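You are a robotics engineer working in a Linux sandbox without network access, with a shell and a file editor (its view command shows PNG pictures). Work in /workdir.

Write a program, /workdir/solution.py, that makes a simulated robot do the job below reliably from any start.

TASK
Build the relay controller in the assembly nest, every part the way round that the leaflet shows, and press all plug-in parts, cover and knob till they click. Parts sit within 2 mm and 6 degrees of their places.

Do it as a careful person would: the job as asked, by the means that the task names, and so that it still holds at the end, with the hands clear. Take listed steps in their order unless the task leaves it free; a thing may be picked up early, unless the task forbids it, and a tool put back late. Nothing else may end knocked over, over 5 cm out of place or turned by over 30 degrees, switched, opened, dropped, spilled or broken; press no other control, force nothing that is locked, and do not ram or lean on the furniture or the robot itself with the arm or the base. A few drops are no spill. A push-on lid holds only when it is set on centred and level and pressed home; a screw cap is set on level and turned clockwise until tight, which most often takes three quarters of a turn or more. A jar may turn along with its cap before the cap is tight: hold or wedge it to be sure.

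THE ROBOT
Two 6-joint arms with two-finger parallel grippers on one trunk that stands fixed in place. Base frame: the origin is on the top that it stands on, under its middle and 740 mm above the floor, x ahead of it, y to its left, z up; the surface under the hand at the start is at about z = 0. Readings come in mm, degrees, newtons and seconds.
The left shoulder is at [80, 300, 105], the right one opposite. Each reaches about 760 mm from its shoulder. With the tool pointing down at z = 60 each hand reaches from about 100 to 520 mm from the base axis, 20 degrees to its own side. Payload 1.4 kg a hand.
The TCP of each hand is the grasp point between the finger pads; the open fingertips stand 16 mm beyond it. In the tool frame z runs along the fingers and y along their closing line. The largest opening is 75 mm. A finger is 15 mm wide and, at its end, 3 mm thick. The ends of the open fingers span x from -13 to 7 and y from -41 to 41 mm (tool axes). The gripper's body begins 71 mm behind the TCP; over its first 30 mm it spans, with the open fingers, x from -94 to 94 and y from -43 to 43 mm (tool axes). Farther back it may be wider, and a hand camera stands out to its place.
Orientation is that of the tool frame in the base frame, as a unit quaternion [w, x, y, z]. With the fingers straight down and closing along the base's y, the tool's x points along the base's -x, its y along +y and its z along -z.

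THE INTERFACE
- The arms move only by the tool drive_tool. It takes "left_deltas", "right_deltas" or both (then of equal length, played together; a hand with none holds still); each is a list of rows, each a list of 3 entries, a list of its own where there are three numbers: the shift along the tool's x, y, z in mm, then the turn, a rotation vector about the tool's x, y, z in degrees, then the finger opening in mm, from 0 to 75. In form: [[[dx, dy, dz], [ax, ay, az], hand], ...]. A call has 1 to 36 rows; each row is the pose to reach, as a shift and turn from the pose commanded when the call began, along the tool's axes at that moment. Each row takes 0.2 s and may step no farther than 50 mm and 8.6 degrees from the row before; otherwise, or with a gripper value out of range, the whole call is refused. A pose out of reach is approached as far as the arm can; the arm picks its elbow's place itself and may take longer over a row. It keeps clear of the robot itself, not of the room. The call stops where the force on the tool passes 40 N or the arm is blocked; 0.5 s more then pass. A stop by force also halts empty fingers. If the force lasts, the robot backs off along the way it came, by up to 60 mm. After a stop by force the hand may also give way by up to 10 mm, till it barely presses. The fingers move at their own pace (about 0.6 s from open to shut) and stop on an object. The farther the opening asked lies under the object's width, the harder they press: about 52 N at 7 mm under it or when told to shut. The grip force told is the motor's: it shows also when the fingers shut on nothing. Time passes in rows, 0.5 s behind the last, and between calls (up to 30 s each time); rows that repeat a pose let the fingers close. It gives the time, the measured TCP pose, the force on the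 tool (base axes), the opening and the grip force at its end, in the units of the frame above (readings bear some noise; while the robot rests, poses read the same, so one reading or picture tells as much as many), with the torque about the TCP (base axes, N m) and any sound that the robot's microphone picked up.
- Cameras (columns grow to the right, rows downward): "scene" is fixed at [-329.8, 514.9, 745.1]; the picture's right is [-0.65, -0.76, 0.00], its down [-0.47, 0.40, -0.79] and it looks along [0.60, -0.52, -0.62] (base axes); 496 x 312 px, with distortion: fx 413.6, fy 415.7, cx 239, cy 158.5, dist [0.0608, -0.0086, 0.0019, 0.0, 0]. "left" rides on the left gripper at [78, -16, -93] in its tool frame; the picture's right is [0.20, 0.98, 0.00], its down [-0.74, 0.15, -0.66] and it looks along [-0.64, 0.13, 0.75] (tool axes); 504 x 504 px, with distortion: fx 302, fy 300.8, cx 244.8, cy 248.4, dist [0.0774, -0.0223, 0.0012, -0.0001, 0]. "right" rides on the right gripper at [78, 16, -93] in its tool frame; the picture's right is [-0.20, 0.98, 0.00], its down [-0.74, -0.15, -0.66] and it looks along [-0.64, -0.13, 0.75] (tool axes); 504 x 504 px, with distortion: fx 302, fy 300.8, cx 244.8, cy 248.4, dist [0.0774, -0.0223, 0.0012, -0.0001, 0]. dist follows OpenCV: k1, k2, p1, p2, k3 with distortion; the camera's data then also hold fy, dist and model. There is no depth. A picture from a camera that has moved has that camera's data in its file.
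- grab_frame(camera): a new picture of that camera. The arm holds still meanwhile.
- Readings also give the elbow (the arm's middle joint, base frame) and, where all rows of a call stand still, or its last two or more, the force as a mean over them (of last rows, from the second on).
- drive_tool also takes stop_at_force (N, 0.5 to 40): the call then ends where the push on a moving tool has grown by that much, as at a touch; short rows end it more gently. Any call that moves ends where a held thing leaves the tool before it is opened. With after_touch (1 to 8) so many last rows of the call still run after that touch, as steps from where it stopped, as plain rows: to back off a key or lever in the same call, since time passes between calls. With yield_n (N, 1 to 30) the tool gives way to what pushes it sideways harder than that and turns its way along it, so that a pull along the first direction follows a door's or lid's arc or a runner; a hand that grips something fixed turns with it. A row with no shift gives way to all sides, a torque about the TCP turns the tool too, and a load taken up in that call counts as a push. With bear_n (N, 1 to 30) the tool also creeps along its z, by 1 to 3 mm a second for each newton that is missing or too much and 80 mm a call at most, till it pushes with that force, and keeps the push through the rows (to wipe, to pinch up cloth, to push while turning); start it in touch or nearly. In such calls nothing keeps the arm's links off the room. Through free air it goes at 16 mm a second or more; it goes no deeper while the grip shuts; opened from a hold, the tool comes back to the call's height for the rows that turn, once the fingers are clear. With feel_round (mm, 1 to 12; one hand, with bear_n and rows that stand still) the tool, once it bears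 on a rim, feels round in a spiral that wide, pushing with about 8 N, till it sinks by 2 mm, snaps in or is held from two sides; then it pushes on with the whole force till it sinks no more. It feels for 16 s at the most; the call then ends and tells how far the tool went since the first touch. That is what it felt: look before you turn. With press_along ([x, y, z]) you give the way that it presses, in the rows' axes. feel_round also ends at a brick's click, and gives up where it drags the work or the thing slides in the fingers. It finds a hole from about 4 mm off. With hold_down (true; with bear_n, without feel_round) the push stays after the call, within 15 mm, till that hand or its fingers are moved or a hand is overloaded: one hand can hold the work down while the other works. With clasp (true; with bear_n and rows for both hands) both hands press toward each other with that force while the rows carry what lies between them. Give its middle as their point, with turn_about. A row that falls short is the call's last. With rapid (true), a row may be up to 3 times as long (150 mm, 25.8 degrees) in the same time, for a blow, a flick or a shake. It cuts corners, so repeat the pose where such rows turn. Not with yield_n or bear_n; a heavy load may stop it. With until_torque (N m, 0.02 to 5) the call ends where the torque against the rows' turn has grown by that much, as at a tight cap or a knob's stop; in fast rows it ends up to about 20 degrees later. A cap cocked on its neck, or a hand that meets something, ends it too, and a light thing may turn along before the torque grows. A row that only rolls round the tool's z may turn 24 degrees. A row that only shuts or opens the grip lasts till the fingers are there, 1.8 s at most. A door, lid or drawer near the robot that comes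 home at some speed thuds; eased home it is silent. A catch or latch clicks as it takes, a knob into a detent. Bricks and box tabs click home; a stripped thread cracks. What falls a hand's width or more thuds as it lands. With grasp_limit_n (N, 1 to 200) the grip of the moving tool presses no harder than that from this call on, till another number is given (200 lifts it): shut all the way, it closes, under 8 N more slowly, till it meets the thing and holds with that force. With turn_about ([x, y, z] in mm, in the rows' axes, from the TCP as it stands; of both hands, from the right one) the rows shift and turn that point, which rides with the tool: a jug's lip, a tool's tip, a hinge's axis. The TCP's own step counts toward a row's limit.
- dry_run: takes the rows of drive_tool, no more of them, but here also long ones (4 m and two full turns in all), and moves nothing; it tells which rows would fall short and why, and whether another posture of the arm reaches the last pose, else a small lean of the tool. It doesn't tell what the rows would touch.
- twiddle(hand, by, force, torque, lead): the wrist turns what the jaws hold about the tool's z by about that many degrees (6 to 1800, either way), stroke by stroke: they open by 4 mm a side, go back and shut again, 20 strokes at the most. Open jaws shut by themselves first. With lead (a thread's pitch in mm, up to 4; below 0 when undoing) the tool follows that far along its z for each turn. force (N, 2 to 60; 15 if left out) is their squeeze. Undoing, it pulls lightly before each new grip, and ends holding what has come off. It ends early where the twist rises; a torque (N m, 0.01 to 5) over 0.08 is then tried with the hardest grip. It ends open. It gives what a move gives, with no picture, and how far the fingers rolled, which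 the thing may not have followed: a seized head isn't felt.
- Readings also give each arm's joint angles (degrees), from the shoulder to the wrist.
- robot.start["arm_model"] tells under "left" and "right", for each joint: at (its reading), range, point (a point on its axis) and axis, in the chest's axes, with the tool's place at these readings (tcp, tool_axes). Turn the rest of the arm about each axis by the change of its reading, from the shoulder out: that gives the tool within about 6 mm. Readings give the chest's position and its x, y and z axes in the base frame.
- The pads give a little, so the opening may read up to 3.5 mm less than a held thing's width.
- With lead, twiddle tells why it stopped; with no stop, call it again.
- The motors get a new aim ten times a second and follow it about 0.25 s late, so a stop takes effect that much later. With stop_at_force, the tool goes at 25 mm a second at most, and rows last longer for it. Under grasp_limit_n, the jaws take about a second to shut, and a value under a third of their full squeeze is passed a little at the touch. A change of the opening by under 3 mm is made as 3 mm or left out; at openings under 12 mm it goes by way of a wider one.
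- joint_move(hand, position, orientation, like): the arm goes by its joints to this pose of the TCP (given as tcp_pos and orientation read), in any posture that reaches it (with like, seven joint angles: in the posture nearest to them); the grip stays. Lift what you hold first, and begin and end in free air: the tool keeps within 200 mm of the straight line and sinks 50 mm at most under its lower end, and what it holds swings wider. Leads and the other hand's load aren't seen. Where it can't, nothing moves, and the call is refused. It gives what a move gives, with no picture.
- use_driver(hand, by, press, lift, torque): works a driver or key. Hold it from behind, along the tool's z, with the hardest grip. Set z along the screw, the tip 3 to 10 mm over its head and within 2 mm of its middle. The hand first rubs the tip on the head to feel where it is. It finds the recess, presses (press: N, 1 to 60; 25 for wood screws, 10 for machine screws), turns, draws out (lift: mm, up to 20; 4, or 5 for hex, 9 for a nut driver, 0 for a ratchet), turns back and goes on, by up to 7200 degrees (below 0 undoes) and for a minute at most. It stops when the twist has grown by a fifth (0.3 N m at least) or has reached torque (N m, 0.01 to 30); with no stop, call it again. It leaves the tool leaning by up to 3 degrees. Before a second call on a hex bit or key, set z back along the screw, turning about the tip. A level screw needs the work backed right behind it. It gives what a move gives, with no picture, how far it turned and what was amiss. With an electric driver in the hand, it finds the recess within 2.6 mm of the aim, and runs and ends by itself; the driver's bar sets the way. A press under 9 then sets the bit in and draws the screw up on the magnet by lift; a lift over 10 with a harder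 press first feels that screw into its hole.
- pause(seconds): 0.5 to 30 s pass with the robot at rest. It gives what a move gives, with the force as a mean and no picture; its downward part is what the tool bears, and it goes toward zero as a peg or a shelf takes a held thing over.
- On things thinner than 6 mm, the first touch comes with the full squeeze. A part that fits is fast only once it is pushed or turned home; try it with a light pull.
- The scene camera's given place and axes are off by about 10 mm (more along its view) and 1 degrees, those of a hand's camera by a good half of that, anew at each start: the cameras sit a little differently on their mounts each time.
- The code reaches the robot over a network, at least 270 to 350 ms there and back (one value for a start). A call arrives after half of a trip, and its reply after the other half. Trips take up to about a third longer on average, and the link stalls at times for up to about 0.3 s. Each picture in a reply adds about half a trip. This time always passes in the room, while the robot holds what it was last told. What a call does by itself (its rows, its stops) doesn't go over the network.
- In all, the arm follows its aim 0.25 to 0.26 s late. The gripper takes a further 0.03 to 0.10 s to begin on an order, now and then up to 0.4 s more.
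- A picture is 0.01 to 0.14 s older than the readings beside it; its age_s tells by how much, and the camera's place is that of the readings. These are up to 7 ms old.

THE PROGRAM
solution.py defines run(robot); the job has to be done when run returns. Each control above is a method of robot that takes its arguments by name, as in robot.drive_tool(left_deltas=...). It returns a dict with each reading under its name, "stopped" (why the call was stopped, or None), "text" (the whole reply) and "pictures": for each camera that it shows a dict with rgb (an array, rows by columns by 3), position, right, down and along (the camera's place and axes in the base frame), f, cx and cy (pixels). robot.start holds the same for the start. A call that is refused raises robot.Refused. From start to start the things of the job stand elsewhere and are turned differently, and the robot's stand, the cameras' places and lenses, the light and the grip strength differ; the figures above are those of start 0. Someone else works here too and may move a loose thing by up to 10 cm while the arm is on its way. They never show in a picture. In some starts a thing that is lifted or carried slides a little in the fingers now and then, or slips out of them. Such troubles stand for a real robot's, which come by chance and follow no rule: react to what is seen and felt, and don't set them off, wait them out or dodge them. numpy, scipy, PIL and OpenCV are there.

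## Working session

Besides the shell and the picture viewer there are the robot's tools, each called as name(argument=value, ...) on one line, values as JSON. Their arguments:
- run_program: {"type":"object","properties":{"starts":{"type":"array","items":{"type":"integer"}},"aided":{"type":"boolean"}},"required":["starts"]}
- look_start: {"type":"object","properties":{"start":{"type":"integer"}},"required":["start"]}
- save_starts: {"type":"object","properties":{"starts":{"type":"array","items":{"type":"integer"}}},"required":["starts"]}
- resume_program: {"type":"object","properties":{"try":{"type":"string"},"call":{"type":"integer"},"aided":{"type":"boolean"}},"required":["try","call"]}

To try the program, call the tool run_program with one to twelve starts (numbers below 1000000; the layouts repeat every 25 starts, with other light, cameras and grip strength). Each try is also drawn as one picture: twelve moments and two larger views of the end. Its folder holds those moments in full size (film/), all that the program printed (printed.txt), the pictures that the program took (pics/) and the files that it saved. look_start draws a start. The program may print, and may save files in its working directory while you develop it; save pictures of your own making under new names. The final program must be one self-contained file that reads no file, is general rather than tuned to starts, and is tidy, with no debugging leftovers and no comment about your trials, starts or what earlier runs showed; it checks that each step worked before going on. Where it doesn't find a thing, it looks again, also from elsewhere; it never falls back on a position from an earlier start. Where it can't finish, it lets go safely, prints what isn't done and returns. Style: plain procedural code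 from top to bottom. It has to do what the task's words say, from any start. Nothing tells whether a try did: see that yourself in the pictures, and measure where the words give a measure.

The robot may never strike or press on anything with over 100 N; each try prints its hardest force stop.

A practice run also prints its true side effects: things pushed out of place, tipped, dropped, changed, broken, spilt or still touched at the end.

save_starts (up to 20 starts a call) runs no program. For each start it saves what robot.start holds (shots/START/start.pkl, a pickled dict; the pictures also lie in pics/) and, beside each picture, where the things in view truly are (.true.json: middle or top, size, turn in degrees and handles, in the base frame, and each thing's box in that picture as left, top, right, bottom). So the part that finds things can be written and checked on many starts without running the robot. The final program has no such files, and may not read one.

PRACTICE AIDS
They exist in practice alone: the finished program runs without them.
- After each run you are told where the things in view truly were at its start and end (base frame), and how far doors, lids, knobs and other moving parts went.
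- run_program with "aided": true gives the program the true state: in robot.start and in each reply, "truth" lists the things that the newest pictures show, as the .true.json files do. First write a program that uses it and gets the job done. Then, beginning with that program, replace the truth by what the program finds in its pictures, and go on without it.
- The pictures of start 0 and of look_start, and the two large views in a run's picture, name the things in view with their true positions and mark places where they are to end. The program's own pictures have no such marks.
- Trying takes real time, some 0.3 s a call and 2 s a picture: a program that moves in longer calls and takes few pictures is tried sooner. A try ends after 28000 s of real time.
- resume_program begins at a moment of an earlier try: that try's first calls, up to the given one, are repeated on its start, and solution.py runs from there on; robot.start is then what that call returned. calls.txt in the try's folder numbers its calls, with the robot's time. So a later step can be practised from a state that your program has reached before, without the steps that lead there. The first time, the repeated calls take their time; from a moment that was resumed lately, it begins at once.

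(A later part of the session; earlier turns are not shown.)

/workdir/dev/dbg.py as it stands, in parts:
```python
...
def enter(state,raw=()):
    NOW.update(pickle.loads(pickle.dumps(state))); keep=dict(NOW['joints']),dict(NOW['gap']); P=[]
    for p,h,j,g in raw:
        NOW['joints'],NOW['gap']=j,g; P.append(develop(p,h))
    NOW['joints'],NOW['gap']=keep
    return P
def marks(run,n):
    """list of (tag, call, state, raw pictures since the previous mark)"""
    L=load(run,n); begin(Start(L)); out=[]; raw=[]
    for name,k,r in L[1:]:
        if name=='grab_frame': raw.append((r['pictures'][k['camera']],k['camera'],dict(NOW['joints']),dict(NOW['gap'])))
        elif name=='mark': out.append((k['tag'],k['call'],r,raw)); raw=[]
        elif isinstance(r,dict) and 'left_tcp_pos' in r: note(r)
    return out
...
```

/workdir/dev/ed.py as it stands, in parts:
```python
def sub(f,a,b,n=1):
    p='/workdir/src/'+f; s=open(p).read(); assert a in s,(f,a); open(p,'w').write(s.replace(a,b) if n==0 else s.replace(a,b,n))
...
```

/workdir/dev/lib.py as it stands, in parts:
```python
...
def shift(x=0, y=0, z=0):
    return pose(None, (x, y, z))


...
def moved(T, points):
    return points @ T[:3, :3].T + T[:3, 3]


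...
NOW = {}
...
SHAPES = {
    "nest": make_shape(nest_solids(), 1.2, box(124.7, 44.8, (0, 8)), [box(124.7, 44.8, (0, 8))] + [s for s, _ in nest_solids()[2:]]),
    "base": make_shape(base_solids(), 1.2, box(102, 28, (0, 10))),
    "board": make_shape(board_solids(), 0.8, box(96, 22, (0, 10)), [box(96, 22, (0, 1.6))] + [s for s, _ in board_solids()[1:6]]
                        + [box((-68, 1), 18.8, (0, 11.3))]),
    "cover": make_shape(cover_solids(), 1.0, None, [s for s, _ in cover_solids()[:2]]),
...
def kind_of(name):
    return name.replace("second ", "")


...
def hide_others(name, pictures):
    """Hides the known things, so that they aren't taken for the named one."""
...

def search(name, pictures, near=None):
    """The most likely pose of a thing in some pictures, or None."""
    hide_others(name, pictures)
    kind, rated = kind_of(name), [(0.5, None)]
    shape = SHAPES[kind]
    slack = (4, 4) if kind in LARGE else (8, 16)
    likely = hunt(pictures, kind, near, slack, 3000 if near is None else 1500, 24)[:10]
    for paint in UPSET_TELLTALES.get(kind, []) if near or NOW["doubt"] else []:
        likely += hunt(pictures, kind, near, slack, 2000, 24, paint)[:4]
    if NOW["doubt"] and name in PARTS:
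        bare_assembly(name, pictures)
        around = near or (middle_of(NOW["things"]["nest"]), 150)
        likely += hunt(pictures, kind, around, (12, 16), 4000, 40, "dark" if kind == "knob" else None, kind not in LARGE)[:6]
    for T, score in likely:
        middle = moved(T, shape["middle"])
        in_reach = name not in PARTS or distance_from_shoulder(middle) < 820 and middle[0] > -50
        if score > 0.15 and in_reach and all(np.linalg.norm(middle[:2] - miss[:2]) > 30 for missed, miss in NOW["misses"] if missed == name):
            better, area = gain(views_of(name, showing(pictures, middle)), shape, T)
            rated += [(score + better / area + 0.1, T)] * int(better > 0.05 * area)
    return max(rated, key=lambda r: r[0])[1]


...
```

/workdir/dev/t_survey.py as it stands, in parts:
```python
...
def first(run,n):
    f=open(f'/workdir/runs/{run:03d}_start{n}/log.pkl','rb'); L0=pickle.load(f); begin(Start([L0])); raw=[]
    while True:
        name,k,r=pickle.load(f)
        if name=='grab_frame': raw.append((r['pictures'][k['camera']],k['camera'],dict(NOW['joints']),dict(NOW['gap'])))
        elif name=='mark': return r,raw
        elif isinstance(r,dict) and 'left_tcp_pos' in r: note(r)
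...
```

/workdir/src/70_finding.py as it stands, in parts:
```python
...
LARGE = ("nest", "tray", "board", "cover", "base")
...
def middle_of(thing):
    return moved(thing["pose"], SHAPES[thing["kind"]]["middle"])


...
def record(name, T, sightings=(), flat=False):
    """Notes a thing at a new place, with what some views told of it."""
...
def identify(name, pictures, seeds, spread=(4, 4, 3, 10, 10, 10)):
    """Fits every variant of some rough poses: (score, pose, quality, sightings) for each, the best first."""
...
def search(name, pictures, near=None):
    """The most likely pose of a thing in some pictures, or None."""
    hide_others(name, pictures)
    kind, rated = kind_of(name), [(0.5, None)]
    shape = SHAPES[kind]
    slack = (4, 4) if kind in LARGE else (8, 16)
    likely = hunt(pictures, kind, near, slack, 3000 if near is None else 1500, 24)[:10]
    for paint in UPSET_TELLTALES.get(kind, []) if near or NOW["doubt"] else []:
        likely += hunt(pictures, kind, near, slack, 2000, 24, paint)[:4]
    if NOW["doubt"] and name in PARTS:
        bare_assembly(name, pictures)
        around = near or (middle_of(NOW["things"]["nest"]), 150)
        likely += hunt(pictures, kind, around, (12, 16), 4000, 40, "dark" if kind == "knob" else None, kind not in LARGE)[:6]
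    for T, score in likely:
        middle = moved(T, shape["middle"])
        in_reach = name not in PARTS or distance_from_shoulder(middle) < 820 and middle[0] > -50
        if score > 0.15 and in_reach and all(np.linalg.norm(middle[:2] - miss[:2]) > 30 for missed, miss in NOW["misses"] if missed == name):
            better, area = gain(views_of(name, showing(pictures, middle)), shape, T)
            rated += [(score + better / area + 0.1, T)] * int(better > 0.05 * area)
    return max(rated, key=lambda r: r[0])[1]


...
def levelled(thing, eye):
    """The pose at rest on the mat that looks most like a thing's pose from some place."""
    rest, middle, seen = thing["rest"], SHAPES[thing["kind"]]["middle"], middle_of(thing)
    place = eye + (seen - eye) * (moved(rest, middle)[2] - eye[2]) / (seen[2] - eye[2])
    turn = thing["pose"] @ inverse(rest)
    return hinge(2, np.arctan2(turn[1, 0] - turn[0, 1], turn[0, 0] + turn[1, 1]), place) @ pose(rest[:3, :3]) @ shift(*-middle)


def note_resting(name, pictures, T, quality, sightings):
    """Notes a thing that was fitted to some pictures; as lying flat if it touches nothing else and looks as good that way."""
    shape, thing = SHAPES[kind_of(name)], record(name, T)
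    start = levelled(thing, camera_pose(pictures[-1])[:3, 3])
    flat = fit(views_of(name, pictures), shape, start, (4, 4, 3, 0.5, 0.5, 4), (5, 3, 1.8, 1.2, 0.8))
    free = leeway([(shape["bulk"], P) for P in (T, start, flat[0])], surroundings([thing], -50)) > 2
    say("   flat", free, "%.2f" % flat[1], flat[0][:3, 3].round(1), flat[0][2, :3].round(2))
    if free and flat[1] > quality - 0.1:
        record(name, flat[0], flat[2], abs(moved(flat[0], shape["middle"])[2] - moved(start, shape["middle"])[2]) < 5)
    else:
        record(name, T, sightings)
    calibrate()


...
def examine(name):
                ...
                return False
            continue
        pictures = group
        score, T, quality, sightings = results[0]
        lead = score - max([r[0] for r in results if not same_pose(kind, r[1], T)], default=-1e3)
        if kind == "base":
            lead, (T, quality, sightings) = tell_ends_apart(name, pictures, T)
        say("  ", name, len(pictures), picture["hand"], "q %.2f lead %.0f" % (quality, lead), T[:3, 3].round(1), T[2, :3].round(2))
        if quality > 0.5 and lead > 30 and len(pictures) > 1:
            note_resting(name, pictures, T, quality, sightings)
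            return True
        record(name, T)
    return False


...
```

```bash
cd /workdir; python - <<'E'
import glob,re,collections,numpy as np
D=collections.defaultdict(list)
for f in sorted(glob.glob('runs/02[45]_*/dbg.txt')+glob.glob('runs/030_*/dbg.txt')):
    L=open(f).read().splitlines()
    for a,b in zip(L,L[1:]):
        m=re.match(r'\s*\d+\s+\d+\s+([a-z ]+) (\d) (left|right) q ([\d.]+) lead (\d+)',a)
        if m and ' flat ' in b: D[m[1].replace('second ','')].append((float(m[4]),f[5:17],a[:5]))
for k,v in D.items():
    q=np.array([x[0] for x in v]); print(k,len(q),np.percentile(q,[0,5,25,50]).round(2),sorted(v)[:3])
E
grep -h -B3 -A12 "slipped out" runs/02[45]_*/dbg.txt runs/030_start610/dbg.txt | cut -c1-150 | head -120
```

```text
yellow relay 139 [0.58 0.76 0.8  0.82] [(0.58, '024_start409', ' 135 '), (0.71, '025_start509', ' 172 '), (0.74, '024_start403', '  26 ')]
fuse 67 [0.74 0.75 0.79 0.83] [(0.74, '025_start511', ' 250 '), (0.74, '025_start523', '  26 '), (0.75, '024_start403', '  46 ')]
green plug 50 [0.7  0.71 0.73 0.76] [(0.7, '030_start612', ' 587 '), (0.71, '024_start403', '  63 '), (0.71, '024_start418', ' 566 ')]
base 57 [0.67 0.74 0.81 0.84] [(0.67, '030_start622', '  36 '), (0.71, '025_start516', '  26 '), (0.72, '024_start413', ' 114 ')]
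board 55 [0.64 0.76 0.79 0.82] [(0.64, '025_start517', '  94 '), (0.74, '030_start610', ' 110 '), (0.76, '025_start509', '  26 ')]
teal relay 114 [0.61 0.76 0.78 0.8 ] [(0.61, '025_start521', ' 361 '), (0.67, '030_start602', ' 250 '), (0.74, '030_start602', '  45 ')]
display 49 [0.55 0.61 0.68 0.73] [(0.55, '025_start517', ' 421 '), (0.57, '030_start617', ' 474 '), (0.6, '024_start418', ' 353 ')]
cover 102 [0.74 0.84 0.86 0.87] [(0.74, '025_start521', ' 653 '), (0.81, '030_start612', ' 409 '), (0.82, '024_start413', ' 509 ')]
knob 66 [0.54 0.76 0.84 0.84] [(0.54, '025_start509', ' 808 '), (0.56, '030_start609', ' 610 '), (0.73, '030_start617', '  70 ')]
orange plug 54 [0.61 0.81 0.82 0.84] [(0.61, '030_start622', ' 577 '), (0.79, '025_start520', ' 611 '), (0.8, '030_start604', ' 480 ')]
  83   185    settled 0 [ 0.28 -0.38 -0.48]
  86   189    closed [ 0.6 -0.4 -0.1  0.  -0.1 -0. ] 27.6 27.4
  87   192       stopped: stopped in row 3 (right hand): the held thing left the tool; the commanded pose is now the measured one
  89   193 TROUBLE the board slipped out of the fingers
  89   193 ## trouble board real 323 cpu 42
  91   195    board 1 right q 0.79 lead 506 [ 221.  -227.2   -0.4] [-0.01  0.01  1.  ]
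  93   202    board 2 right q 0.80 lead 3751 [ 221.3 -227.6    0.1] [-0.   -0.01  1.  ]
  93   202    flat True 0.80 [ 221.3 -227.6    0.1] [-0. -0.  1.]
  93   202 carry board ('right', 10) None
  93   202 ## plan board real 343 cpu 48
  95   211    hover q 0.85 [ 0.1  1.5  0.   0.3 -0.5 -0.1]
  96   213    settled 0 [-0.03 -1.08 -0.62]
  99   217    closed [-0.4  0.3 -0.3  0.   0.2 -0. ] 27.6 27.4
 101   218    held q 0.85 [0.85] [-0.7  1.3 -0.5 -0.1 -0.4  0.1] 2
 101   218 carry board ('right', 0) None
 101   218 ## held board real 360 cpu 49
--
 140   287       stopped: stopped in row 27 (right hand): the held thing left the tool; the commanded pose is now the measured one
 142   289 TROUBLE the right arm was stopped on its way: stopped in row 27 (right hand): the held thing left the tool; the commanded pose is now the m
 142   289 ## trouble yellow relay real 500 cpu 50
 143   290 TROUBLE the yellow relay slipped out of the fingers
 143   290 ## trouble yellow relay real 501 cpu 50
 147   302    yellow relay blank 0.39
 149   306    yellow relay blank 0.39
 153   312    yellow relay 1 right q 0.82 lead 23 [ 552.4 -155.5    7. ] [ 1.   -0.   -0.02]
 155   319    yellow relay 2 right q 0.83 lead 169 [ 552.4 -155.5    6.1] [ 1.    0.   -0.01]
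 155   319    flat True 0.83 [ 552.4 -155.6    6. ] [ 1.  0. -0.]
 155   319 carry yellow relay None None
 155   319 move yellow relay ('right', np.float64(119.96150427670311), array([293.5 ,  59.99,   6.1 ])) False
 157   326    sight q 0.83 [103]
 157   326    hover [ 0.4 -0.4  3.3  0.6 -0.6  0.2]
 158   328    settled 0 [-0.13 -0.38 -1.56]
 161   332    closed [-1.6 -0.  -0.8 -0.1  0.1  0.3] 28.5 29.85
--
 749  1689       stopped: stopped in row 6 (right hand): the held thing left the tool; the commanded pose is now the measured one
 751  1691 TROUBLE the right arm was stopped on its way: stopped in row 6 (right hand): the held thing left the tool; the commanded pose is now the me
 751  1691 ## trouble cover real 2369 cpu 201
 752  1692 TROUBLE the cover slipped out of the fingers
 752  1692 ## trouble cover real 2371 cpu 201
 756  1705    cover 1 right q 0.86 lead 3443 [328.8 -37.6  -0.4] [-0.  0.  1.]
 758  1710    cover 2 right q 0.86 lead 6616 [329.1 -37.7   0.4] [0. 0. 1.]
 758  1710    flat True 0.85 [329.1 -37.7   0.5] [0. 0. 1.]
 758  1710 carry cover ('right', 10) None
 758  1710 ## plan cover real 2397 cpu 208
 760  1718    sight q 0.83 [669]
 760  1718    hover [-0.3 -1.6  0.8  0.2  0.9  0.2]
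 761  1720    settled 0 [-0.45 -0.31 -0.97]
 764  1724    closed [ 0.2 -0.4  0.3  0.2  0.3  0. ] 55.5 56
 766  1726    held q 0.76 [0.76] [-0.4  0.6 -1.   0.1 -0.2 -0.1] 2
 766  1726 carry cover ('right', 0) None
--
 524  1050       stopped: stopped in row 6 (left hand): the held thing left the tool; the commanded pose is now the measured one
 526  1052 TROUBLE the left arm was stopped on its way: stopped in row 6 (left hand): the held thing left the tool; the commanded pose is now the meas
 526  1052 ## trouble cover real 1753 cpu 164
 527  1054 TROUBLE the cover slipped out of the fingers
 527  1054 ## trouble cover real 1754 cpu 164
 531  1062    cover 1 left q 0.89 lead 2439 [676.9 289.2   0.3] [0. 0. 1.]
 533  1067    cover 2 left q 0.89 lead 6199 [677.1 291.2   0.6] [0. 0. 1.]
 533  1067    flat True 0.89 [677.  291.1   0.6] [0. 0. 1.]
 533  1067 carry cover None None
 533  1067 move cover [] ('left', np.float64(29.999999999999993), array([-30.64,  25.71,   0.  ]))
 536  1080    sight q 0.90 [715]
 537  1082    settled 0 [1.   0.84 0.4 ]
 542  1092    cover 1 left q 0.89 lead 2827 [664.4 306.2   0.3] [ 0. -0.  1.]
 544  1097    cover 2 left q 0.89 lead 4576 [664.4 307.6   0.5] [0. 0. 1.]
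 544  1097    flat True 0.89 [664.4 307.6   0.5] [0. 0. 1.]
 544  1097 carry cover None None
--
 593  1082       stopped: stopped in row 23 (right hand): the held thing left the tool; the commanded pose is now the measured one
 594  1083 TROUBLE the right arm was stopped on its way: stopped in row 23 (right hand): the held thing left the tool; the commanded pose is now the m
 594  1083 ## trouble orange plug real 2034 cpu 108
 595  1084 TROUBLE the orange plug slipped out of the fingers
 595  1084 ## trouble orange plug real 2035 cpu 108
 599  1093    orange plug 1 right q 0.49 lead 27 [ 273.2 -114.9    8.8] [-0.16  0.99  0.04]
 601  1098    orange plug 2 right q 0.83 lead 143 [286.2 -91.3   2.4] [1.   0.01 0.02]
 601  1098    flat True 0.83 [286.4 -91.1   3. ] [1.   0.   0.01]
 601  1098 carry orange plug ('left', 25) 28
 601  1098 ## plan orange plug real 2051 cpu 110
 604  1107    sight q 0.78 [145]
 604  1107    hover [-0.1 -2.9  9.1 -0.8  0.4 -0.8]
 606  1110    settled 1 [ 0.56  0.17 -0.64]
 610  1115    closed [ 1.4  0.6 -1.4 -0.1 -0.   0.3] 22.4 24.0
 612  1116    held q 0.80 [0.8] [-2.   0.2  1.5 -0.2  0.6 -0.1] 2
 612  1116 carry orange plug None None
```

```bash
cd /workdir/dev; python - <<'E'
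from ed import *
sub('70_finding','''def search(name, pictures, near=None):
    """The most likely pose of a thing in some pictures, or None."""
    hide_others(name, pictures)
    kind, rated = kind_of(name), [(0.5, None)]
''','''def search(name, pictures, near=None):
    """The likely poses of a thing in some pictures, the best first."""
    hide_others(name, pictures)
    kind, rated = kind_of(name), []
''') if False else None
E
cat ed.py; grep -n "search(" ../src/*.py
```

```text
def sub(f,a,b,n=1):
    p='/workdir/src/'+f; s=open(p).read(); assert a in s,(f,a); open(p,'w').write(s.replace(a,b) if n==0 else s.replace(a,b,n))
def between(f,a,b,new):
    p='/workdir/src/'+f; s=open(p).read(); i=s.index(a); j=s.index(b,i) if b else len(s); open(p,'w').write(s[:i]+new+s[j:])
../src/70_finding.py:131:def search(name, pictures, near=None):
../src/70_finding.py:225:        T = None if name in NOW["things"] else search(name, pictures)
../src/70_finding.py:241:            T = search(name, [picture], (middle_of(thing), 120)) if better < 0.1 * area and area > 100 else None
../src/70_finding.py:299:            seed = search(name, group, (middle, 125))
```

```bash
cd /workdir/dev; python - <<'E'
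from ed import *
f='70_finding.py'
sub(f,'''    """The most likely pose of a thing in some pictures, or None."""
    hide_others(name, pictures)
    kind, rated = kind_of(name), [(0.5, None)]
''','''    """The likely poses of a thing in some pictures, the best first. In doubt, it may lie askew, even on the assembly."""
    hide_others(name, pictures)
    kind, rated = kind_of(name), []
''')
sub(f,'''            rated += [(score + better / area + 0.1, T)] * int(better > 0.05 * area)
    return max(rated, key=lambda r: r[0])[1]
''','''            rated += [(score + better / area, T)] * int(better > 0.05 * area)
    return [T for rating, T in sorted(rated, key=lambda r: -r[0]) if rating > 0.4]
''')
sub(f,'''        T = None if name in NOW["things"] else search(name, pictures)
        if T is not None:
            record(name, T)
''','''        likely = name not in NOW["things"] and search(name, pictures)
        if likely:
            record(name, likely[0])
''')
sub(f,'''            T = search(name, [picture], (middle_of(thing), 120)) if better < 0.1 * area and area > 100 else None
            if T is not None and np.linalg.norm(moved(T, shape["middle"]) - middle_of(thing)) > 8:
                record(name, T)
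''','''            likely = better < 0.1 * area and area > 100 and search(name, [picture], (middle_of(thing), 120))
            if likely and np.linalg.norm(moved(likely[0], shape["middle"]) - middle_of(thing)) > 8:
                record(name, likely[0])
''')
sub(f,'''            seed = search(name, group, (middle, 125))
            seeds = [thing["pose"]] + [seed] * (seed is not None)
            results = identify(name, group, seeds + [seeds[-1] @ shift(x) for x in (-36, -24, -12, 12, 24, 36) if name in LARGE])
''','''            seeds = [thing["pose"]] + search(name, group, (middle, 125))[:5 if NOW["doubt"] else 1]
            results = identify(name, group, seeds + [seeds[:2][-1] @ shift(x) for x in (-36, -24, -12, 12, 24, 36) if name in LARGE])
''')
sub(f,'''        if quality > 0.5 and lead > 30 and len(pictures) > 1:
''','''        if quality > (0.66 if NOW["doubt"] and len(pictures) < 4 else 0.5) and lead > 30 and len(pictures) > 1:
''')
sub(f,'''    shape, thing = SHAPES[kind_of(name)], record(name, T)
    start = levelled(''','''    shape, thing = SHAPES[kind_of(name)], record(name, T)
    for twin in list(NOW["things"].values()):
        if twin is not thing and twin["kind"] == thing["kind"] and not twin["built"] and np.linalg.norm(middle_of(twin) - middle_of(thing)) < 12:
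            del NOW["things"][twin["name"]]
    start = levelled(''')
E
cd ..; ./build.sh; cd dev; python - <<'E'
from dbg import *
M=marks(30,603)
for t,c,st,raw in M:
    if c in(191,257,314): 
        enter(st); print(t,c,{k:middle_of(v).round(0) for k,v in NOW['things'].items() if 'yellow' in k})
E
```

```text
trouble yellow relay 191 {'yellow relay': array([411., 201.,  38.]), 'second yellow relay': array([415.,  34.,   2.])}
trouble yellow relay 257 {'second yellow relay': array([415.,  34.,   2.]), 'yellow relay': array([410.,  34.,  -0.])}
trouble yellow relay 314 {'second yellow relay': array([363.,  51.,   3.]), 'yellow relay': array([365.,  56.,   1.])}
```

```bash
cd /workdir; cat src/50_calibration.py; sed -n 1,94p runs/030_start603/dbg.txt | cut -c1-170 | grep -v "settled\|reg \|hover\|closed\|sight q"
```

```text
# ---------------------------------------------------------------- calibration
# The readings are off by degrees, so the arms' errors are learnt from every sighting of a thing at rest.

def first_guess_stiffness():
    own = np.concatenate([variances([2, 2, 2, 0.3, 0.3, 0.3]), np.radians([1.2, 2, 2, 2.5, 2, 1.5]) ** 2, (0.4 * SAG + 1e-5) ** 2,
                          variances([6, 6, 6, 0.45, 0.45, 0.45])])
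    shared = np.diag(np.concatenate([variances([0, 0, 10, 1.2, 1.2, 0]), np.zeros(18)]))
    return np.linalg.inv(np.diag(np.tile(own, 2)) + np.kron(np.ones((2, 2)), shared))


def resting_error(thing):
    """How far a thing's middle lies above its height at rest, and how it is tilted."""
    rest, T, middle = thing["rest"], thing["pose"], SHAPES[thing["kind"]]["middle"]
    up = T[:3, :3] @ rest[2, :3]
    return np.array([0, 0, moved(T, middle)[2] - moved(rest, middle)[2], -up[1], up[0], 0])


def calibrate(rounds=3):
    """Adjusts the arms' errors and the poses of the sighted things to all sightings so far."""
    sightings = NOW["sightings"]
    things = list({id(s["thing"]): s["thing"] for s in sightings if s["thing"]}.values())
    column = {id(thing): 48 + 6 * k for k, thing in enumerate(things)}
    guess = np.tile(np.concatenate([np.zeros(12), SAG, np.zeros(6)]), 2)
    for left in range(rounds - 1, -1, -1):
        matrix, vector = np.zeros((48 + 6 * len(things),) * 2), np.zeros(48 + 6 * len(things))
        matrix[:48, :48] = first_guess_stiffness()
        vector[:48] = matrix[:48, :48] @ (guess - np.concatenate([NOW["learnt"][hand] for hand in SIDE]))
        for thing in things:
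            at = column[id(thing)] + np.arange(6)
            firmness = 1 / variances([300, 300, 0.3, 0.15, 0.15, 300] if thing["flat"] else [300, 300, 8, 20, 20, 300])
            matrix[at, at] += firmness
            vector[at] -= firmness * resting_error(thing)
        for sighting in sightings:
            hand, thing, seen = sighting["hand"], sighting["thing"], sighting["seen"]
            frames = true_chain(hand, sighting["joints"])
            camera = frames[-1] @ camera_seat(hand)
            anchor = (thing["pose"] if thing else frames[-1]) @ inverse(sighting["local"])
            error = untwist(inverse(camera @ seen) @ anchor)
            into, from_camera = adjoint(inverse(anchor)), adjoint(inverse(seen))
            slopes = np.zeros((6, 30))
            slopes[:, SEAT] = -from_camera
            noise = np.diag(variances([0.15] * 6))
            at = (0 if hand == "left" else 24) + np.arange(24)
            if thing:
                axes = joint_axes(hand, frames)
                slopes[:, STAND] = -into
                slopes[:, OFFSETS] = -into @ np.hstack([np.cross(frames[:6, :3, 3], axes), axes]).T
                slopes[:, GIVE] = slopes[:, OFFSETS] * gravity_torques(hand, sighting["joints"])
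                slopes[:, 24:] = into @ adjoint(pose(None, moved(thing["pose"], SHAPES[thing["kind"]]["middle"])))
                at = np.concatenate([at, column[id(thing)] + np.arange(6)])
                sight = np.concatenate([seen[:3, :3].T @ seen[:3, 3], np.zeros(3)]) * 0.5 / SHAPES[thing["kind"]]["radius"] ** 1.1
                noise += from_camera @ np.diag(variances([0.5, 0.5, 0.5, 0.1, 0.1, 0.1])) @ from_camera.T + np.outer(sight, sight)
            soften = np.linalg.inv(np.eye(6) + sighting["matrix"] @ noise)
            firm, pull = soften @ sighting["matrix"], soften @ (sighting["vector"] - sighting["matrix"] @ error)
            sighting["misfit"] = pull @ np.linalg.solve(firm + 1e-6 * np.eye(6), pull)
            weight = 1 / (1 + sighting["misfit"] / (25 * 3 ** left))
            slopes = slopes[:, :len(at)]
            matrix[np.ix_(at, at)] += weight * slopes.T @ firm @ slopes
            vector[at] += weight * slopes.T @ pull
        step = np.linalg.solve(matrix, vector)
        for k, hand in enumerate(SIDE):
            NOW["learnt"][hand] = NOW["learnt"][hand] + step[24 * k:24 * k + 24]
        for thing in things:
            middle = pose(None, moved(thing["pose"], SHAPES[thing["kind"]]["middle"]))
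            riders = [t for t in NOW["things"].values() if t["built"] and thing["name"] == "nest"]
            for each in [thing] + riders:
                each["pose"] = middle @ twist(step[column[id(thing)]:][:6]) @ inverse(middle) @ each["pose"]


def calibrate_seat(picture):
    """Learns where the camera sits from the outline of the open fingers; tells whether they were found."""
    seat = camera_seat(picture["hand"])
    view = [(dict(picture, covered=np.zeros_like(picture["covered"])), np.eye(4), [])]
    best = (None, 0, [])
    for attempt in range(16):
        start = shift(*NOW["chance"].normal(0, 5 * (attempt > 0), 3)) @ inverse(seat)
        result = fit(view, finger_shape(picture["hands"][picture["hand"]][1]), start, [10, 10, 10, 0.5, 0.5, 0.5], (12, 8, 5, 3, 1.5, 0.8), np.eye(4))
        best = max(best, result, key=lambda r: r[1])
        if best[1] > 0.78 and attempt > 1:
            break
    if best[1] > 0.6:
        NOW["sightings"].append(dict(best[2][0], thing=None))
        calibrate(5)
    return best[1]
  20    26 ## survey real 76 cpu 13
  24    42    yellow relay 1 left q 0.76 lead 25 [408.4 140.1  11.9] [ 0.95 -0.22 -0.24]
  26    46    yellow relay 2 left q 0.76 lead 45 [408.1 140.   12.1] [ 0.95 -0.2  -0.25]
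  26    46    flat False 0.47 [408.3 140.5   7. ] [ 1. -0.  0.]
  26    46 move yellow relay ('left', np.float64(35.897028564702204), array([284.61, -63.53,   6.1 ])) False
  34    59    held q 0.76 [0.76] [-1.6 -0.3 -1.2 -0.4 -0.8  0. ] 2
  37    67    held q 0.75 [0.75] [-0.8  1.   0.5 -0.1 -0.2 -0.1] 2
  42    78    fuse 1 left q 0.82 lead 31 [389.5 194.6   6.5] [ 1.   -0.06 -0.01]
  44    82    fuse 2 left q 0.77 lead 8 [389.8 195.7   7.1] [ 1.    0.05 -0.01]
  46    87    fuse 3 left q 0.78 lead 64 [390.3 195.8   7. ] [ 1.    0.01 -0.01]
  46    87    flat False 0.78 [390.4 195.6   6.8] [ 1.    0.01 -0.01]
  46    87 move fuse ('left', np.float64(25.173192602461), array([360.69, -16.63,   4.7 ])) False
  54    99    held q 0.84 [0.84] [-0.5  0.2  0.3 -0.2 -0.  -0.1] 2
  56   102    held q 0.85 [0.85] [ 0.3 -0.1 -0.1  0.  -0.2  0.2] 2
  61   112    green plug 1 left q 0.76 lead 103 [477.6 184.7  -2.2] [-1. -0. -0.]
  63   119    green plug 2 left q 0.71 lead 140 [477.5 185.7  -1.7] [-1.   -0.   -0.01]
  63   119    flat False 0.56 [474.6 179.7   1.8] [-1.   -0.   -0.01]
  63   119    hook -5 14
  63   119 move green plug [] ('left', np.float64(0.0), array([-13.  , -22.52,   0.  ]))
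  72   147    short by 9
  75   149    green plug 1 left q 0.84 lead 132 [469.2 170.5  -1.5] [-1.    0.   -0.01]
  77   155    green plug 2 left q 0.74 lead 94 [469.3 172.   -0.4] [-1.   -0.   -0.01]
  77   155    flat True 0.74 [469.1 171.7  -0.2] [-1. -0. -0.]
  77   155    hook -5 14
  77   155 move green plug [] ('left', np.float64(0.0), array([-13.  , -22.52,   0.  ]))
  87   184    base 1 left q 0.78 lead 172 [325.7 391.3  -2.7] [-0.   -0.01  1.  ]
  89   188    base 2 left q 0.79 lead 263 [326.2 391.7  -2.8] [0.01 0.02 1.  ]
  89   188    flat True 0.78 [326.3 391.6  -2.5] [0.01 0.   1.  ]
  89   188 carry base ('left', 6) None
  89   188 ## plan base real 272 cpu 42
  97   205    held q 0.83 [0.83] [-0.7 -0.3  1.7 -0.  -1.   0.8] 2
  97   205 carry base ('left', 0) None
  97   205 ## held base real 290 cpu 42
 101   216    watch [ 1.8 -1.4 18.4 -0.2 -0.3  0.4]
 104   219    watch [ 1.3 -0.6 17.5 -0.1 -0.2  0.1]
 110   226 aim [0. 0.]
 110   226 ## lined base real 330 cpu 43
 113   228    watch [ 0.2 -0.   0.1  0.1 -0.1 -0.2]
 114   232    push 8
 117   233    watch [ 0.2  0.   0.2  0.3 -0.  -0.2]
 117   233 ## final base real 355 cpu 44
 119   237 ## built base real 361 cpu 44
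 122   245    board 1 left q 0.84 lead 1899 [609.3 337.8  -5.2] [-0.  0.  1.]
 124   250    board 2 left q 0.84 lead 4726 [609.3 337.8  -5.1] [-0.01 -0.    1.  ]
 124   250    flat True 0.84 [609.2 337.9  -4.9] [-0. -0.  1.]
 124   250 carry board ('left', 41) None
 124   250 ## plan board real 385 cpu 48
 133   266    held q 0.81 [0.81] [ 1.1  0.1  0.4  0.2 -0.   0.4] 2
 133   266 carry board ('left', 0) None
 133   266 ## held board real 410 cpu 48
 137   276    watch [ 2.7 -2.2 16.9 -0.6 -0.9  0.1]
 141   280    watch [ 0.4 -1.4 16.6 -0.3 -0.2  0.3]
 143   283 aim [0. 0.]
 143   283 ## lined board real 451 cpu 50
 146   285    watch [-0.4 -0.4  0.3  0.3 -0.3  0.1]
 147   289    push 8
 150   290    watch [-0.3 -0.3  0.1  0.2 -0.2  0. ]
 150   290 ## final board real 476 cpu 51
 152   294 ## built board real 482 cpu 51
 155   302    yellow relay 1 left q 0.81 lead 33 [280.2 -61.5  -2.5] [ 0.99 -0.1   0.  ]
 157   311    yellow relay 2 left q 0.78 lead 89 [279.8 -61.5  -1.8] [ 1.  0. -0.]
 157   311    flat True 0.76 [279.9 -61.4  -1.1] [ 1.  0. -0.]
```

```bash
cd /workdir; cat src/20_arms.py src/35_bulk.py
```

```text
# ---------------------------------------------------------------- the arms

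SIDE = {"left": 1, "right": -1}
OTHER = {"left": "right", "right": "left"}
LOWEST = np.radians([-148, -88, 2, -88, 2, -118])
HIGHEST = np.radians([173, 118, 175, 88, 178, 118])
JOINT_AXES = [2, 1, 1, 1, 0, 2]
SHOULDER, UPPER_ARM, FOREARM, WRIST, HAND = 20, 264, (-60, 0, 245), 74, (44, 0, 166.3)
LINK_MASSES = [(1, (0, 0, 132), 1.4), (2, (-30, 0, 122), 1.0), (3, (0, 0, 37), 0.45),
               (5, (0, 0, 16), 0.4), (5, (9, 0, 86), 0.8)]
MOUNT = {hand: pose(nearest_rotation(np.array([[0.2027 * s, -0.7387, -0.6428], [0.9792, 0.1529 * s, 0.1330 * s],
                                               [0, -0.6564, 0.7544]])), (77.5, -16 * s, -92.8))
         for hand, s in SIDE.items()}
SAG = np.radians([0, 0.035, 0.1, 0.33, 0.66, 0.07])

# What is learnt about each arm: its stand's pose, joint offsets, sag per N m and the camera's seat.
STAND, OFFSETS, GIVE, SEAT = slice(0, 6), slice(6, 12), slice(12, 18), slice(18, 24)

# Everything that the program knows at the moment; filled in by begin().
NOW = {}


def joint_signs(hand):
    return np.array([-SIDE[hand], 1, 1, 1, -SIDE[hand], -SIDE[hand]])


def chain(hand, q):
    """The frames of the six joints and of the tool, for an arm that is exactly as read."""
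    angles = joint_signs(hand) * (q - [0, 0, 0, 0, np.pi / 2, 0])
    places = [(60, 300 * SIDE[hand], 105), (SHOULDER, 0, 0), (0, 0, UPPER_ARM), FOREARM, (0, 0, WRIST), (0, 0, 0)]
    frames = [np.eye(4)]
    for axis, angle, place in zip(JOINT_AXES, angles, places):
        frames.append(frames[-1] @ hinge(axis, angle, place))
    return np.array(frames[1:] + [frames[-1] @ shift(*HAND)])


def unchain(hand, T, slack=0.0):
    """The joint angles of chain() for a tool pose, or None if it is too far off."""
    wrist = T[:3, 3] - T[:3, :3] @ HAND - (60, 300 * SIDE[hand], 105)
    heading = np.arctan2(wrist[1], wrist[0])
    R = hinge(2, -heading)[:3, :3] @ T[:3, :3]
    pitch = np.arctan2(R[0, 2], R[2, 2])
    out = np.hypot(wrist[0], wrist[1]) - SHOULDER - WRIST * np.sin(pitch)
    up = wrist[2] - WRIST * np.cos(pitch)
    forearm = np.hypot(FOREARM[0], FOREARM[2])
    cosine = (out ** 2 + up ** 2 - UPPER_ARM ** 2 - forearm ** 2) / (2 * UPPER_ARM * forearm)
    if abs(cosine) > 1 + slack:
        return None
    bend = np.arccos(np.clip(cosine, -1, 1))
    lean = np.arctan2(out, up) - np.arctan2(forearm * np.sin(bend), UPPER_ARM + forearm * np.cos(bend))
    elbow = bend - np.arctan2(FOREARM[0], FOREARM[2])
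    nod = (pitch - lean - elbow + np.pi) % (2 * np.pi) - np.pi
    angles = [heading, lean, elbow, nod, np.arcsin(np.clip(-R[1, 2], -1, 1)), np.arctan2(R[1, 0], R[1, 1])]
    return joint_signs(hand) * angles + [0, 0, 0, 0, np.pi / 2, 0]


def joint_axes(hand, frames):
    return frames[np.arange(6), :3, JOINT_AXES] * joint_signs(hand)[:, None]


def gravity_torques(hand, q):
    """N m on each joint from the arm's own weight."""
    frames = chain(hand, q)
    axes = joint_axes(hand, frames)
    torques = np.zeros(6)
    for link, centre, mass in LINK_MASSES:
        lever = (frames[link, :3, :3] @ centre + frames[link, :3, 3] - frames[:6, :3, 3])[:link + 1]
        torques[:link + 1] += 0.00981 * mass * (axes[:link + 1, 1] * lever[:, 0] - axes[:link + 1, 0] * lever[:, 1])
    return torques


def reading_error(hand, q):
    learnt = NOW["learnt"][hand]
    return learnt[OFFSETS] + learnt[GIVE] * gravity_torques(hand, q)


def true_chain(hand, q):
    """Where the joints and the tool are in the world when the joints read q."""
    return twist(NOW["learnt"][hand][STAND]) @ chain(hand, q + reading_error(hand, q))


def tool_pose(hand, q=None):
    return true_chain(hand, NOW["joints"][hand] if q is None else q)[-1]


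def camera_seat(hand):
    return MOUNT[hand] @ twist(NOW["learnt"][hand][SEAT])


def wrist_radius(q):
    """How far the wrist is ahead of the shoulder's upright axis; the robot can't follow a path across that axis."""
    upper, fore, last = np.cumsum(q[1:4])
    return SHOULDER + UPPER_ARM * np.sin(upper) + FOREARM[0] * np.cos(fore) + FOREARM[2] * np.sin(fore) + WRIST * np.sin(last)


def distance_from_shoulder(point, hands=tuple(SIDE)):
    return min(np.hypot(point[0] - 80, point[1] - 300 * SIDE[hand]) for hand in hands)


def spare(q):
    """Degrees left to the nearest joint limit, to an elbow so straight that the arm sways, or to the shoulder's axis."""
    return np.degrees(min((q - LOWEST).min(), (HIGHEST - q).min(), q[2] - np.radians(40), (wrist_radius(q) - 55) / 200))


def joints_for(hand, T, margin=2.0):
    """The joint readings at which the tool truly has pose T, or None if that is out of reach."""
    true = unchain(hand, inverse(twist(NOW["learnt"][hand][STAND])) @ T)
    if true is None or spare(true) < margin - 8:
        return None
    q = true - reading_error(hand, true - reading_error(hand, true))
    return q if spare(q) >= margin else None


def read_pose(reply, hand):
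    w, x, y, z = reply[hand + "_orientation"]
    return pose(Rotation.from_quat([x, y, z, w]).as_matrix(), reply[hand + "_tcp_pos"])


def note(reply):
    NOW["reply"] = reply
    NOW["clicks"] += any(sound in str(reply.get("heard")) for sound in ("snap", "click"))
    say("      heard", reply["heard"]) if "heard" in reply else None
    for hand in SIDE:
        NOW["joints"][hand] = unchain(hand, read_pose(reply, hand), slack=1)
        NOW["gap"][hand] = reply[hand + "_finger_gap"]
    return reply


def in_between(hand, path):
    """The joint path cut up into steps that drive_tool takes as rows, slower near both ends."""
    fine = [a + (b - a) * f for a, b in zip(path, path[1:]) for f in np.arange(1, 41) / 40]
    fine = np.array([path[0]] + fine)
    tools = [chain(hand, q)[-1] for q in fine]
    lengths = [max(mm / 44, degrees / 7.8, 1e-6) for mm, degrees in map(apart, tools, tools[1:])]
    way = np.concatenate([[0], np.cumsum(lengths)])
    steps = np.minimum(1.0, np.minimum(np.arange(1, 999) * 0.4, 1))
    count = next(n for n in range(1, 999) if np.minimum(steps[:n], steps[:n][::-1]).sum() >= way[-1])
    marks = np.cumsum(np.minimum(steps[:count], steps[:count][::-1]))
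    return list(np.stack([np.interp(marks / marks[-1] * way[-1], way, joint) for joint in fine.T], 1))


def send(rows, opening=None, **options):
    """Commands rows of joint angles for one or both hands; tells why the motion was cut short, if it was."""
    for hand, path in rows.items():
        mm, degrees = apart(chain(hand, NOW["command"][hand])[-1], chain(hand, path[0])[-1])
        rows[hand] = [*np.linspace(NOW["command"][hand], path[0], int(max(mm / 45, degrees / 8)) + 2)[1:], *path[1:]]
    count = max(map(len, rows.values()))
    for first in range(0, count, 36):
        arguments, ends = {}, {}
        for hand, path in rows.items():
            if opening is not None:
                NOW["opening"][hand] = opening
            back = inverse(chain(hand, NOW["command"][hand])[-1])
            part = [path[min(i, len(path) - 1)] for i in range(first, min(first + 36, count))]
            steps = [untwist(back @ chain(hand, q)[-1]) for q in part]
            arguments[hand + "_deltas"] = [[s[:3].tolist(), np.degrees(s[3:]).tolist(), float(NOW["opening"][hand])]
                                           for s in steps]
            ends[hand] = part[-1]
        stopped = note(NOW["robot"].drive_tool(**arguments, **options))["stopped"]
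        if stopped:
            say("      stopped:", stopped)
            for hand in rows:
                restate(hand)
            return stopped
        NOW["command"].update(ends)
    return None


def restate(hand):
    """Commands the pose that the hand is read at, so that the robot and the program agree on the command."""
    reply = NOW["reply"]
    NOW["command"][hand], NOW["trim"][hand] = NOW["joints"][hand], np.zeros(6)
    try:
        note(NOW["robot"].joint_move(hand=hand, position=reply[hand + "_tcp_pos"], orientation=reply[hand + "_orientation"],
                                     like=reply[hand + "_joint angles"]))
    except NOW["robot"].Refused as refusal:
        print(f"The {hand} arm keeps its old command: {refusal}")


def begin(robot):
    NOW.clear()
    NOW.update(robot=robot, joints={}, gap={}, opening={}, things={}, held={}, registered={}, sightings=[], misses=[], fumbles=[],
               clicks=0, doubt=0, chance=np.random.default_rng(0),
               balance={hand: np.ones(3) for hand in SIDE}, trim={hand: np.zeros(6) for hand in SIDE},
               learnt={hand: np.concatenate([np.zeros(12), SAG, np.zeros(6)]) for hand in SIDE})
    note(robot.start)
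    NOW["command"] = dict(NOW["joints"])
    NOW["opening"] = {hand: min(75, round(NOW["gap"][hand])) for hand in SIDE}
# ---------------------------------------------------------------- keeping clear
# What moves is a list of (bulk, pose). What it must keep clear of is a table of planes, 12 for each convex solid.

LINKS = [(frame, make_bulk([cloud], 45, 8)) for frame, cloud in [
    (0, box(40, 40, (-90, 35))), (1, box(33, 40, (-33, 297))), (2, box(33, 38, 33) + box((-90, -30), 33, (30, 70))),
    (2, box((-90, -30), 36, (30, 275))), (3, box((-98, 35), 33, (20, 105))), (4, box(32, 32, (-30, 60)))]]
FIXTURES = make_bulk([box((14, 86), span(300 * side, 100), (0, 22)) for side in (-1, 1)]
                     + [drum(0, 0, 54, (0, 75), 10), drum(0, 0, 34, (0, 900), 8)], 200, 3)
PILLARS = {hand: make_bulk([drum(60, 300 * side, 60, (0, 420), 10)], 200) for hand, side in SIDE.items()}
FLOOR = make_bulk([box(2000, 2000, (-100, 0))], 4000)
WALL = make_bulk([box(2000, (100, 200), 2000)], 4000)
MARK = make_bulk([box((-125, -111), 10, (7, 9))])
RAIL = make_bulk([box((-94, 7), 43, (-84, -64)), box((-80, 2), 43, (-102, -84))], 18, 3)
MOTOR = make_bulk([drum(-44, 0, 31, (-170, -100), 10)], 25, 4)
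LENS = make_bulk([box(12, 12, (-28, 2))], 10, 3)
STALK = make_bulk([box((-16, 78), 6, (-122, -104))], 15, 3)


def finger_bulks(side):
    sections = [[(x, side * y, z) for x in (back, 6.7) for y in (inner, outer)] for z, back, inner, outer in FINGER + [(-74, -94, 4.5, 25)]]
    clouds = [a + b for a, b in zip(sections, sections[1:])]
    return make_bulk(clouds[:3], 4), make_bulk([clouds[3], clouds[4], clouds[5] + clouds[6]], 12, 1)


FINGERS = [(bulk, side) for side in (-1, 1) for bulk in finger_bulks(side)]


def link_bulks(frames):
    return [(bulk, frames[frame]) for frame, bulk in LINKS]


def gripper_bulks(hand, T, gap):
    """The four pieces of the fingers, then the rest of a gripper whose tool is at T."""
    return ([(bulk, T @ shift(y=side * gap / 2)) for bulk, side in FINGERS]
            + [(RAIL, T), (MOTOR, T), (LENS, T @ camera_seat(hand)), (STALK, T @ shift(y=-10 * SIDE[hand]))])


def held_bulks(hand, T):
    thing = NOW["held"].get(hand)
    return [(SHAPES[thing["kind"]]["bulk"], T @ thing["grip"])] if thing else []


def arm_bulks(hand, q, gap=None):
    frames = true_chain(hand, q)
    return gripper_bulks(hand, frames[-1], NOW["gap"][hand] if gap is None else gap) + held_bulks(hand, frames[-1]) + link_bulks(frames)


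def table_of(placed):
    return np.vstack([bulk["planes"] @ inverse(T) for bulk, T in placed])


def surroundings(skip=(), floor=0):
    """The table of the mat, the robot's fixed parts, the wall behind the leaflet and all things at rest but those to skip.

    The leaflet is only card: the more often a step has failed, the nearer to it the hands may come.
    """
    tables = [table_of([(FLOOR, shift(z=floor)), (FIXTURES, np.eye(4))])]
    for thing in NOW["things"].values():
        if not any(thing is other for other in [*skip, *NOW["held"].values()]):
            tables.append(table_of([(SHAPES[thing["kind"]]["bulk"], thing["pose"])]))
            if thing["kind"] == "leaflet":
                tables[-1:] = tables[-1] + (0, 0, 0, NOW["doubt"] / 5), table_of([(WALL, thing["pose"])])
    return np.vstack(tables)


def leeways(movers, table, most=30.0):
    """For each solid of a table, about how near the movers come to it, up to most."""
    gaps = np.full(len(table), float(most))
    for bulk, T in movers:
        near = np.flatnonzero((table @ (T @ bulk["middle"])).max(1) < bulk["radius"] + most)
        if len(near):
            gaps[near] = np.minimum(gaps[near], (table[near] @ T @ bulk["skin"]).max(1).min(1) - bulk["padding"])
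    return gaps


def leeway(movers, table, most=30.0):
    return leeways(movers, table, most).min()


def arm_leeways(hand, q, table, most=30.0, gap=None):
    """leeways() of a whole arm, with those of its hand from its own shoulder and upper arm at the end."""
    movers = arm_bulks(hand, q, gap)
    return np.append(leeways(movers[:-6] + movers[-4:], table, most), leeways(movers[:-6], table_of(movers[-6:-4]), most))
```

```bash
cd /workdir; python - <<'E'
import glob,re,collections,numpy as np
exp={'yellow relay':6.25,'teal relay':6.25,'fuse':4.7,'orange plug':6.4,'green plug':6.4,'base':0,'board':0,'cover':0,'knob':0,'display':0}
for f in sorted(glob.glob('runs/02[45]_*/dbg.txt')+glob.glob('runs/030_*/dbg.txt')):
    L=open(f).read().splitlines(); out=[]
    for a,b in zip(L,L[1:]):
        m=re.match(r'\s*\d+\s+\d+\s+([a-z ]+) (\d) (left|right) q ([\d.]+) lead (\d+) \[(.*?)\] \[(.*?)\]',a)
        if m and ' flat True' in b:
            k=m[1].replace('second ',''); p=np.array(m[6].split(),float); u=np.array(m[7].split(),float)
            if k in('base','board','cover','knob','display') and u[2]>.95 or exp[k] and abs(u[0])>.95: out.append((p[2]-exp[k],m[3][0]))
    e=np.array([o[0] for o in out]); print(f[5:17],len(e),'sd %.1f'%e.std(),' '.join('%s%.0f'%(h,z) for z,h in out if abs(z)>2.4))
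E
```

```text
024_start403 32 sd 1.1 l4 r-3
024_start404 15 sd 1.4 l2 r-3 l-3
024_start407 16 sd 2.2 r6 r5 r-3
024_start408 15 sd 1.4 r4 l-3
024_start409 29 sd 0.8 
024_start410 13 sd 1.5 r4 r-2
024_start413 20 sd 1.5 r-3 r-3 r-3
024_start414 17 sd 1.1 l-3
024_start417 14 sd 0.9 
024_start418 17 sd 1.9 r3 r-4 l3 l-4 l-3
024_start423 16 sd 0.9 r-3 r-3
024_start424 17 sd 1.1 l-3
025_start501 13 sd 1.1 r-2
025_start503 23 sd 1.0 r3 r-3
025_start506 15 sd 1.1 r-2 r-3
025_start509 36 sd 0.9 r2
025_start511 13 sd 1.2 l-3
025_start514 16 sd 1.0 l-2
025_start516 16 sd 2.2 r6 r5 r-3
025_start517 23 sd 1.0 l-3
025_start519 14 sd 1.0 r-3
025_start520 17 sd 1.4 l-4
025_start521 25 sd 1.2 l-3 l-3
025_start523 16 sd 0.8 r-2
030_start602 16 sd 3.5 l-7 l-6 l-5 r3 r8 r-3 l-6
030_start603 7 sd 2.5 l-7 l-3 l-5 l-8 l-6 l-6
030_start604 16 sd 1.5 l-4 l-5 r-6 r-4 r-4 r-3 l-3 l-3 r-4 l-4
030_start608 20 sd 1.8 l-5 l-4 l-4 l-7 l-6 r-3 r-3 l-4 r-3 l-4 l-3 l-3 l-4 l-5
030_start609 31 sd 2.1 r-6 l-5 r-3 r-9 r-7 r-8 r-7 r-6 r-5 r-4 r-4 r-3 r-3 r-3 r-3 r-3 r-4 r-4 r-3
030_start610 20 sd 1.7 l-4 l-3 r-3 l-6 l-5 l-2 l-4 l-4 r-4 l-6 l-6 r-4 l-5 l-4
030_start612 13 sd 3.7 l-4 l-3 r9 l-3 l-5 l-4 l-5 l-5 l-3
030_start613 17 sd 1.5 l-3 r-6 r-6 r-5 r-3 r-6 r-5 l-4 r-3 l-3 r-3 r-5 l-4 r-5
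030_start617 27 sd 2.1 l-5 l-3 l-4 l-4 l-3 l-4 l-6 l-3 l-6 r-3 l-5 l-5 l-4
030_start621 23 sd 1.7 l-3 l-4 l-4 l-6 l-5 l-5 l-4 l-5 l-5
030_start622 23 sd 1.9 l-4 r-7 r-7 r-7 r-6 r-6 r-6 r-6 r-5 l-4 r-6 l-3 r-5 r-3 l-3 r-5 r-8 l-4 r-5
030_start623 20 sd 1.1 l-3 l-2 l-3 l-2 r-4 r-6 r-5 r-3 l-4 r-4 l-3 r-4 r-4 r-5 r-3
```

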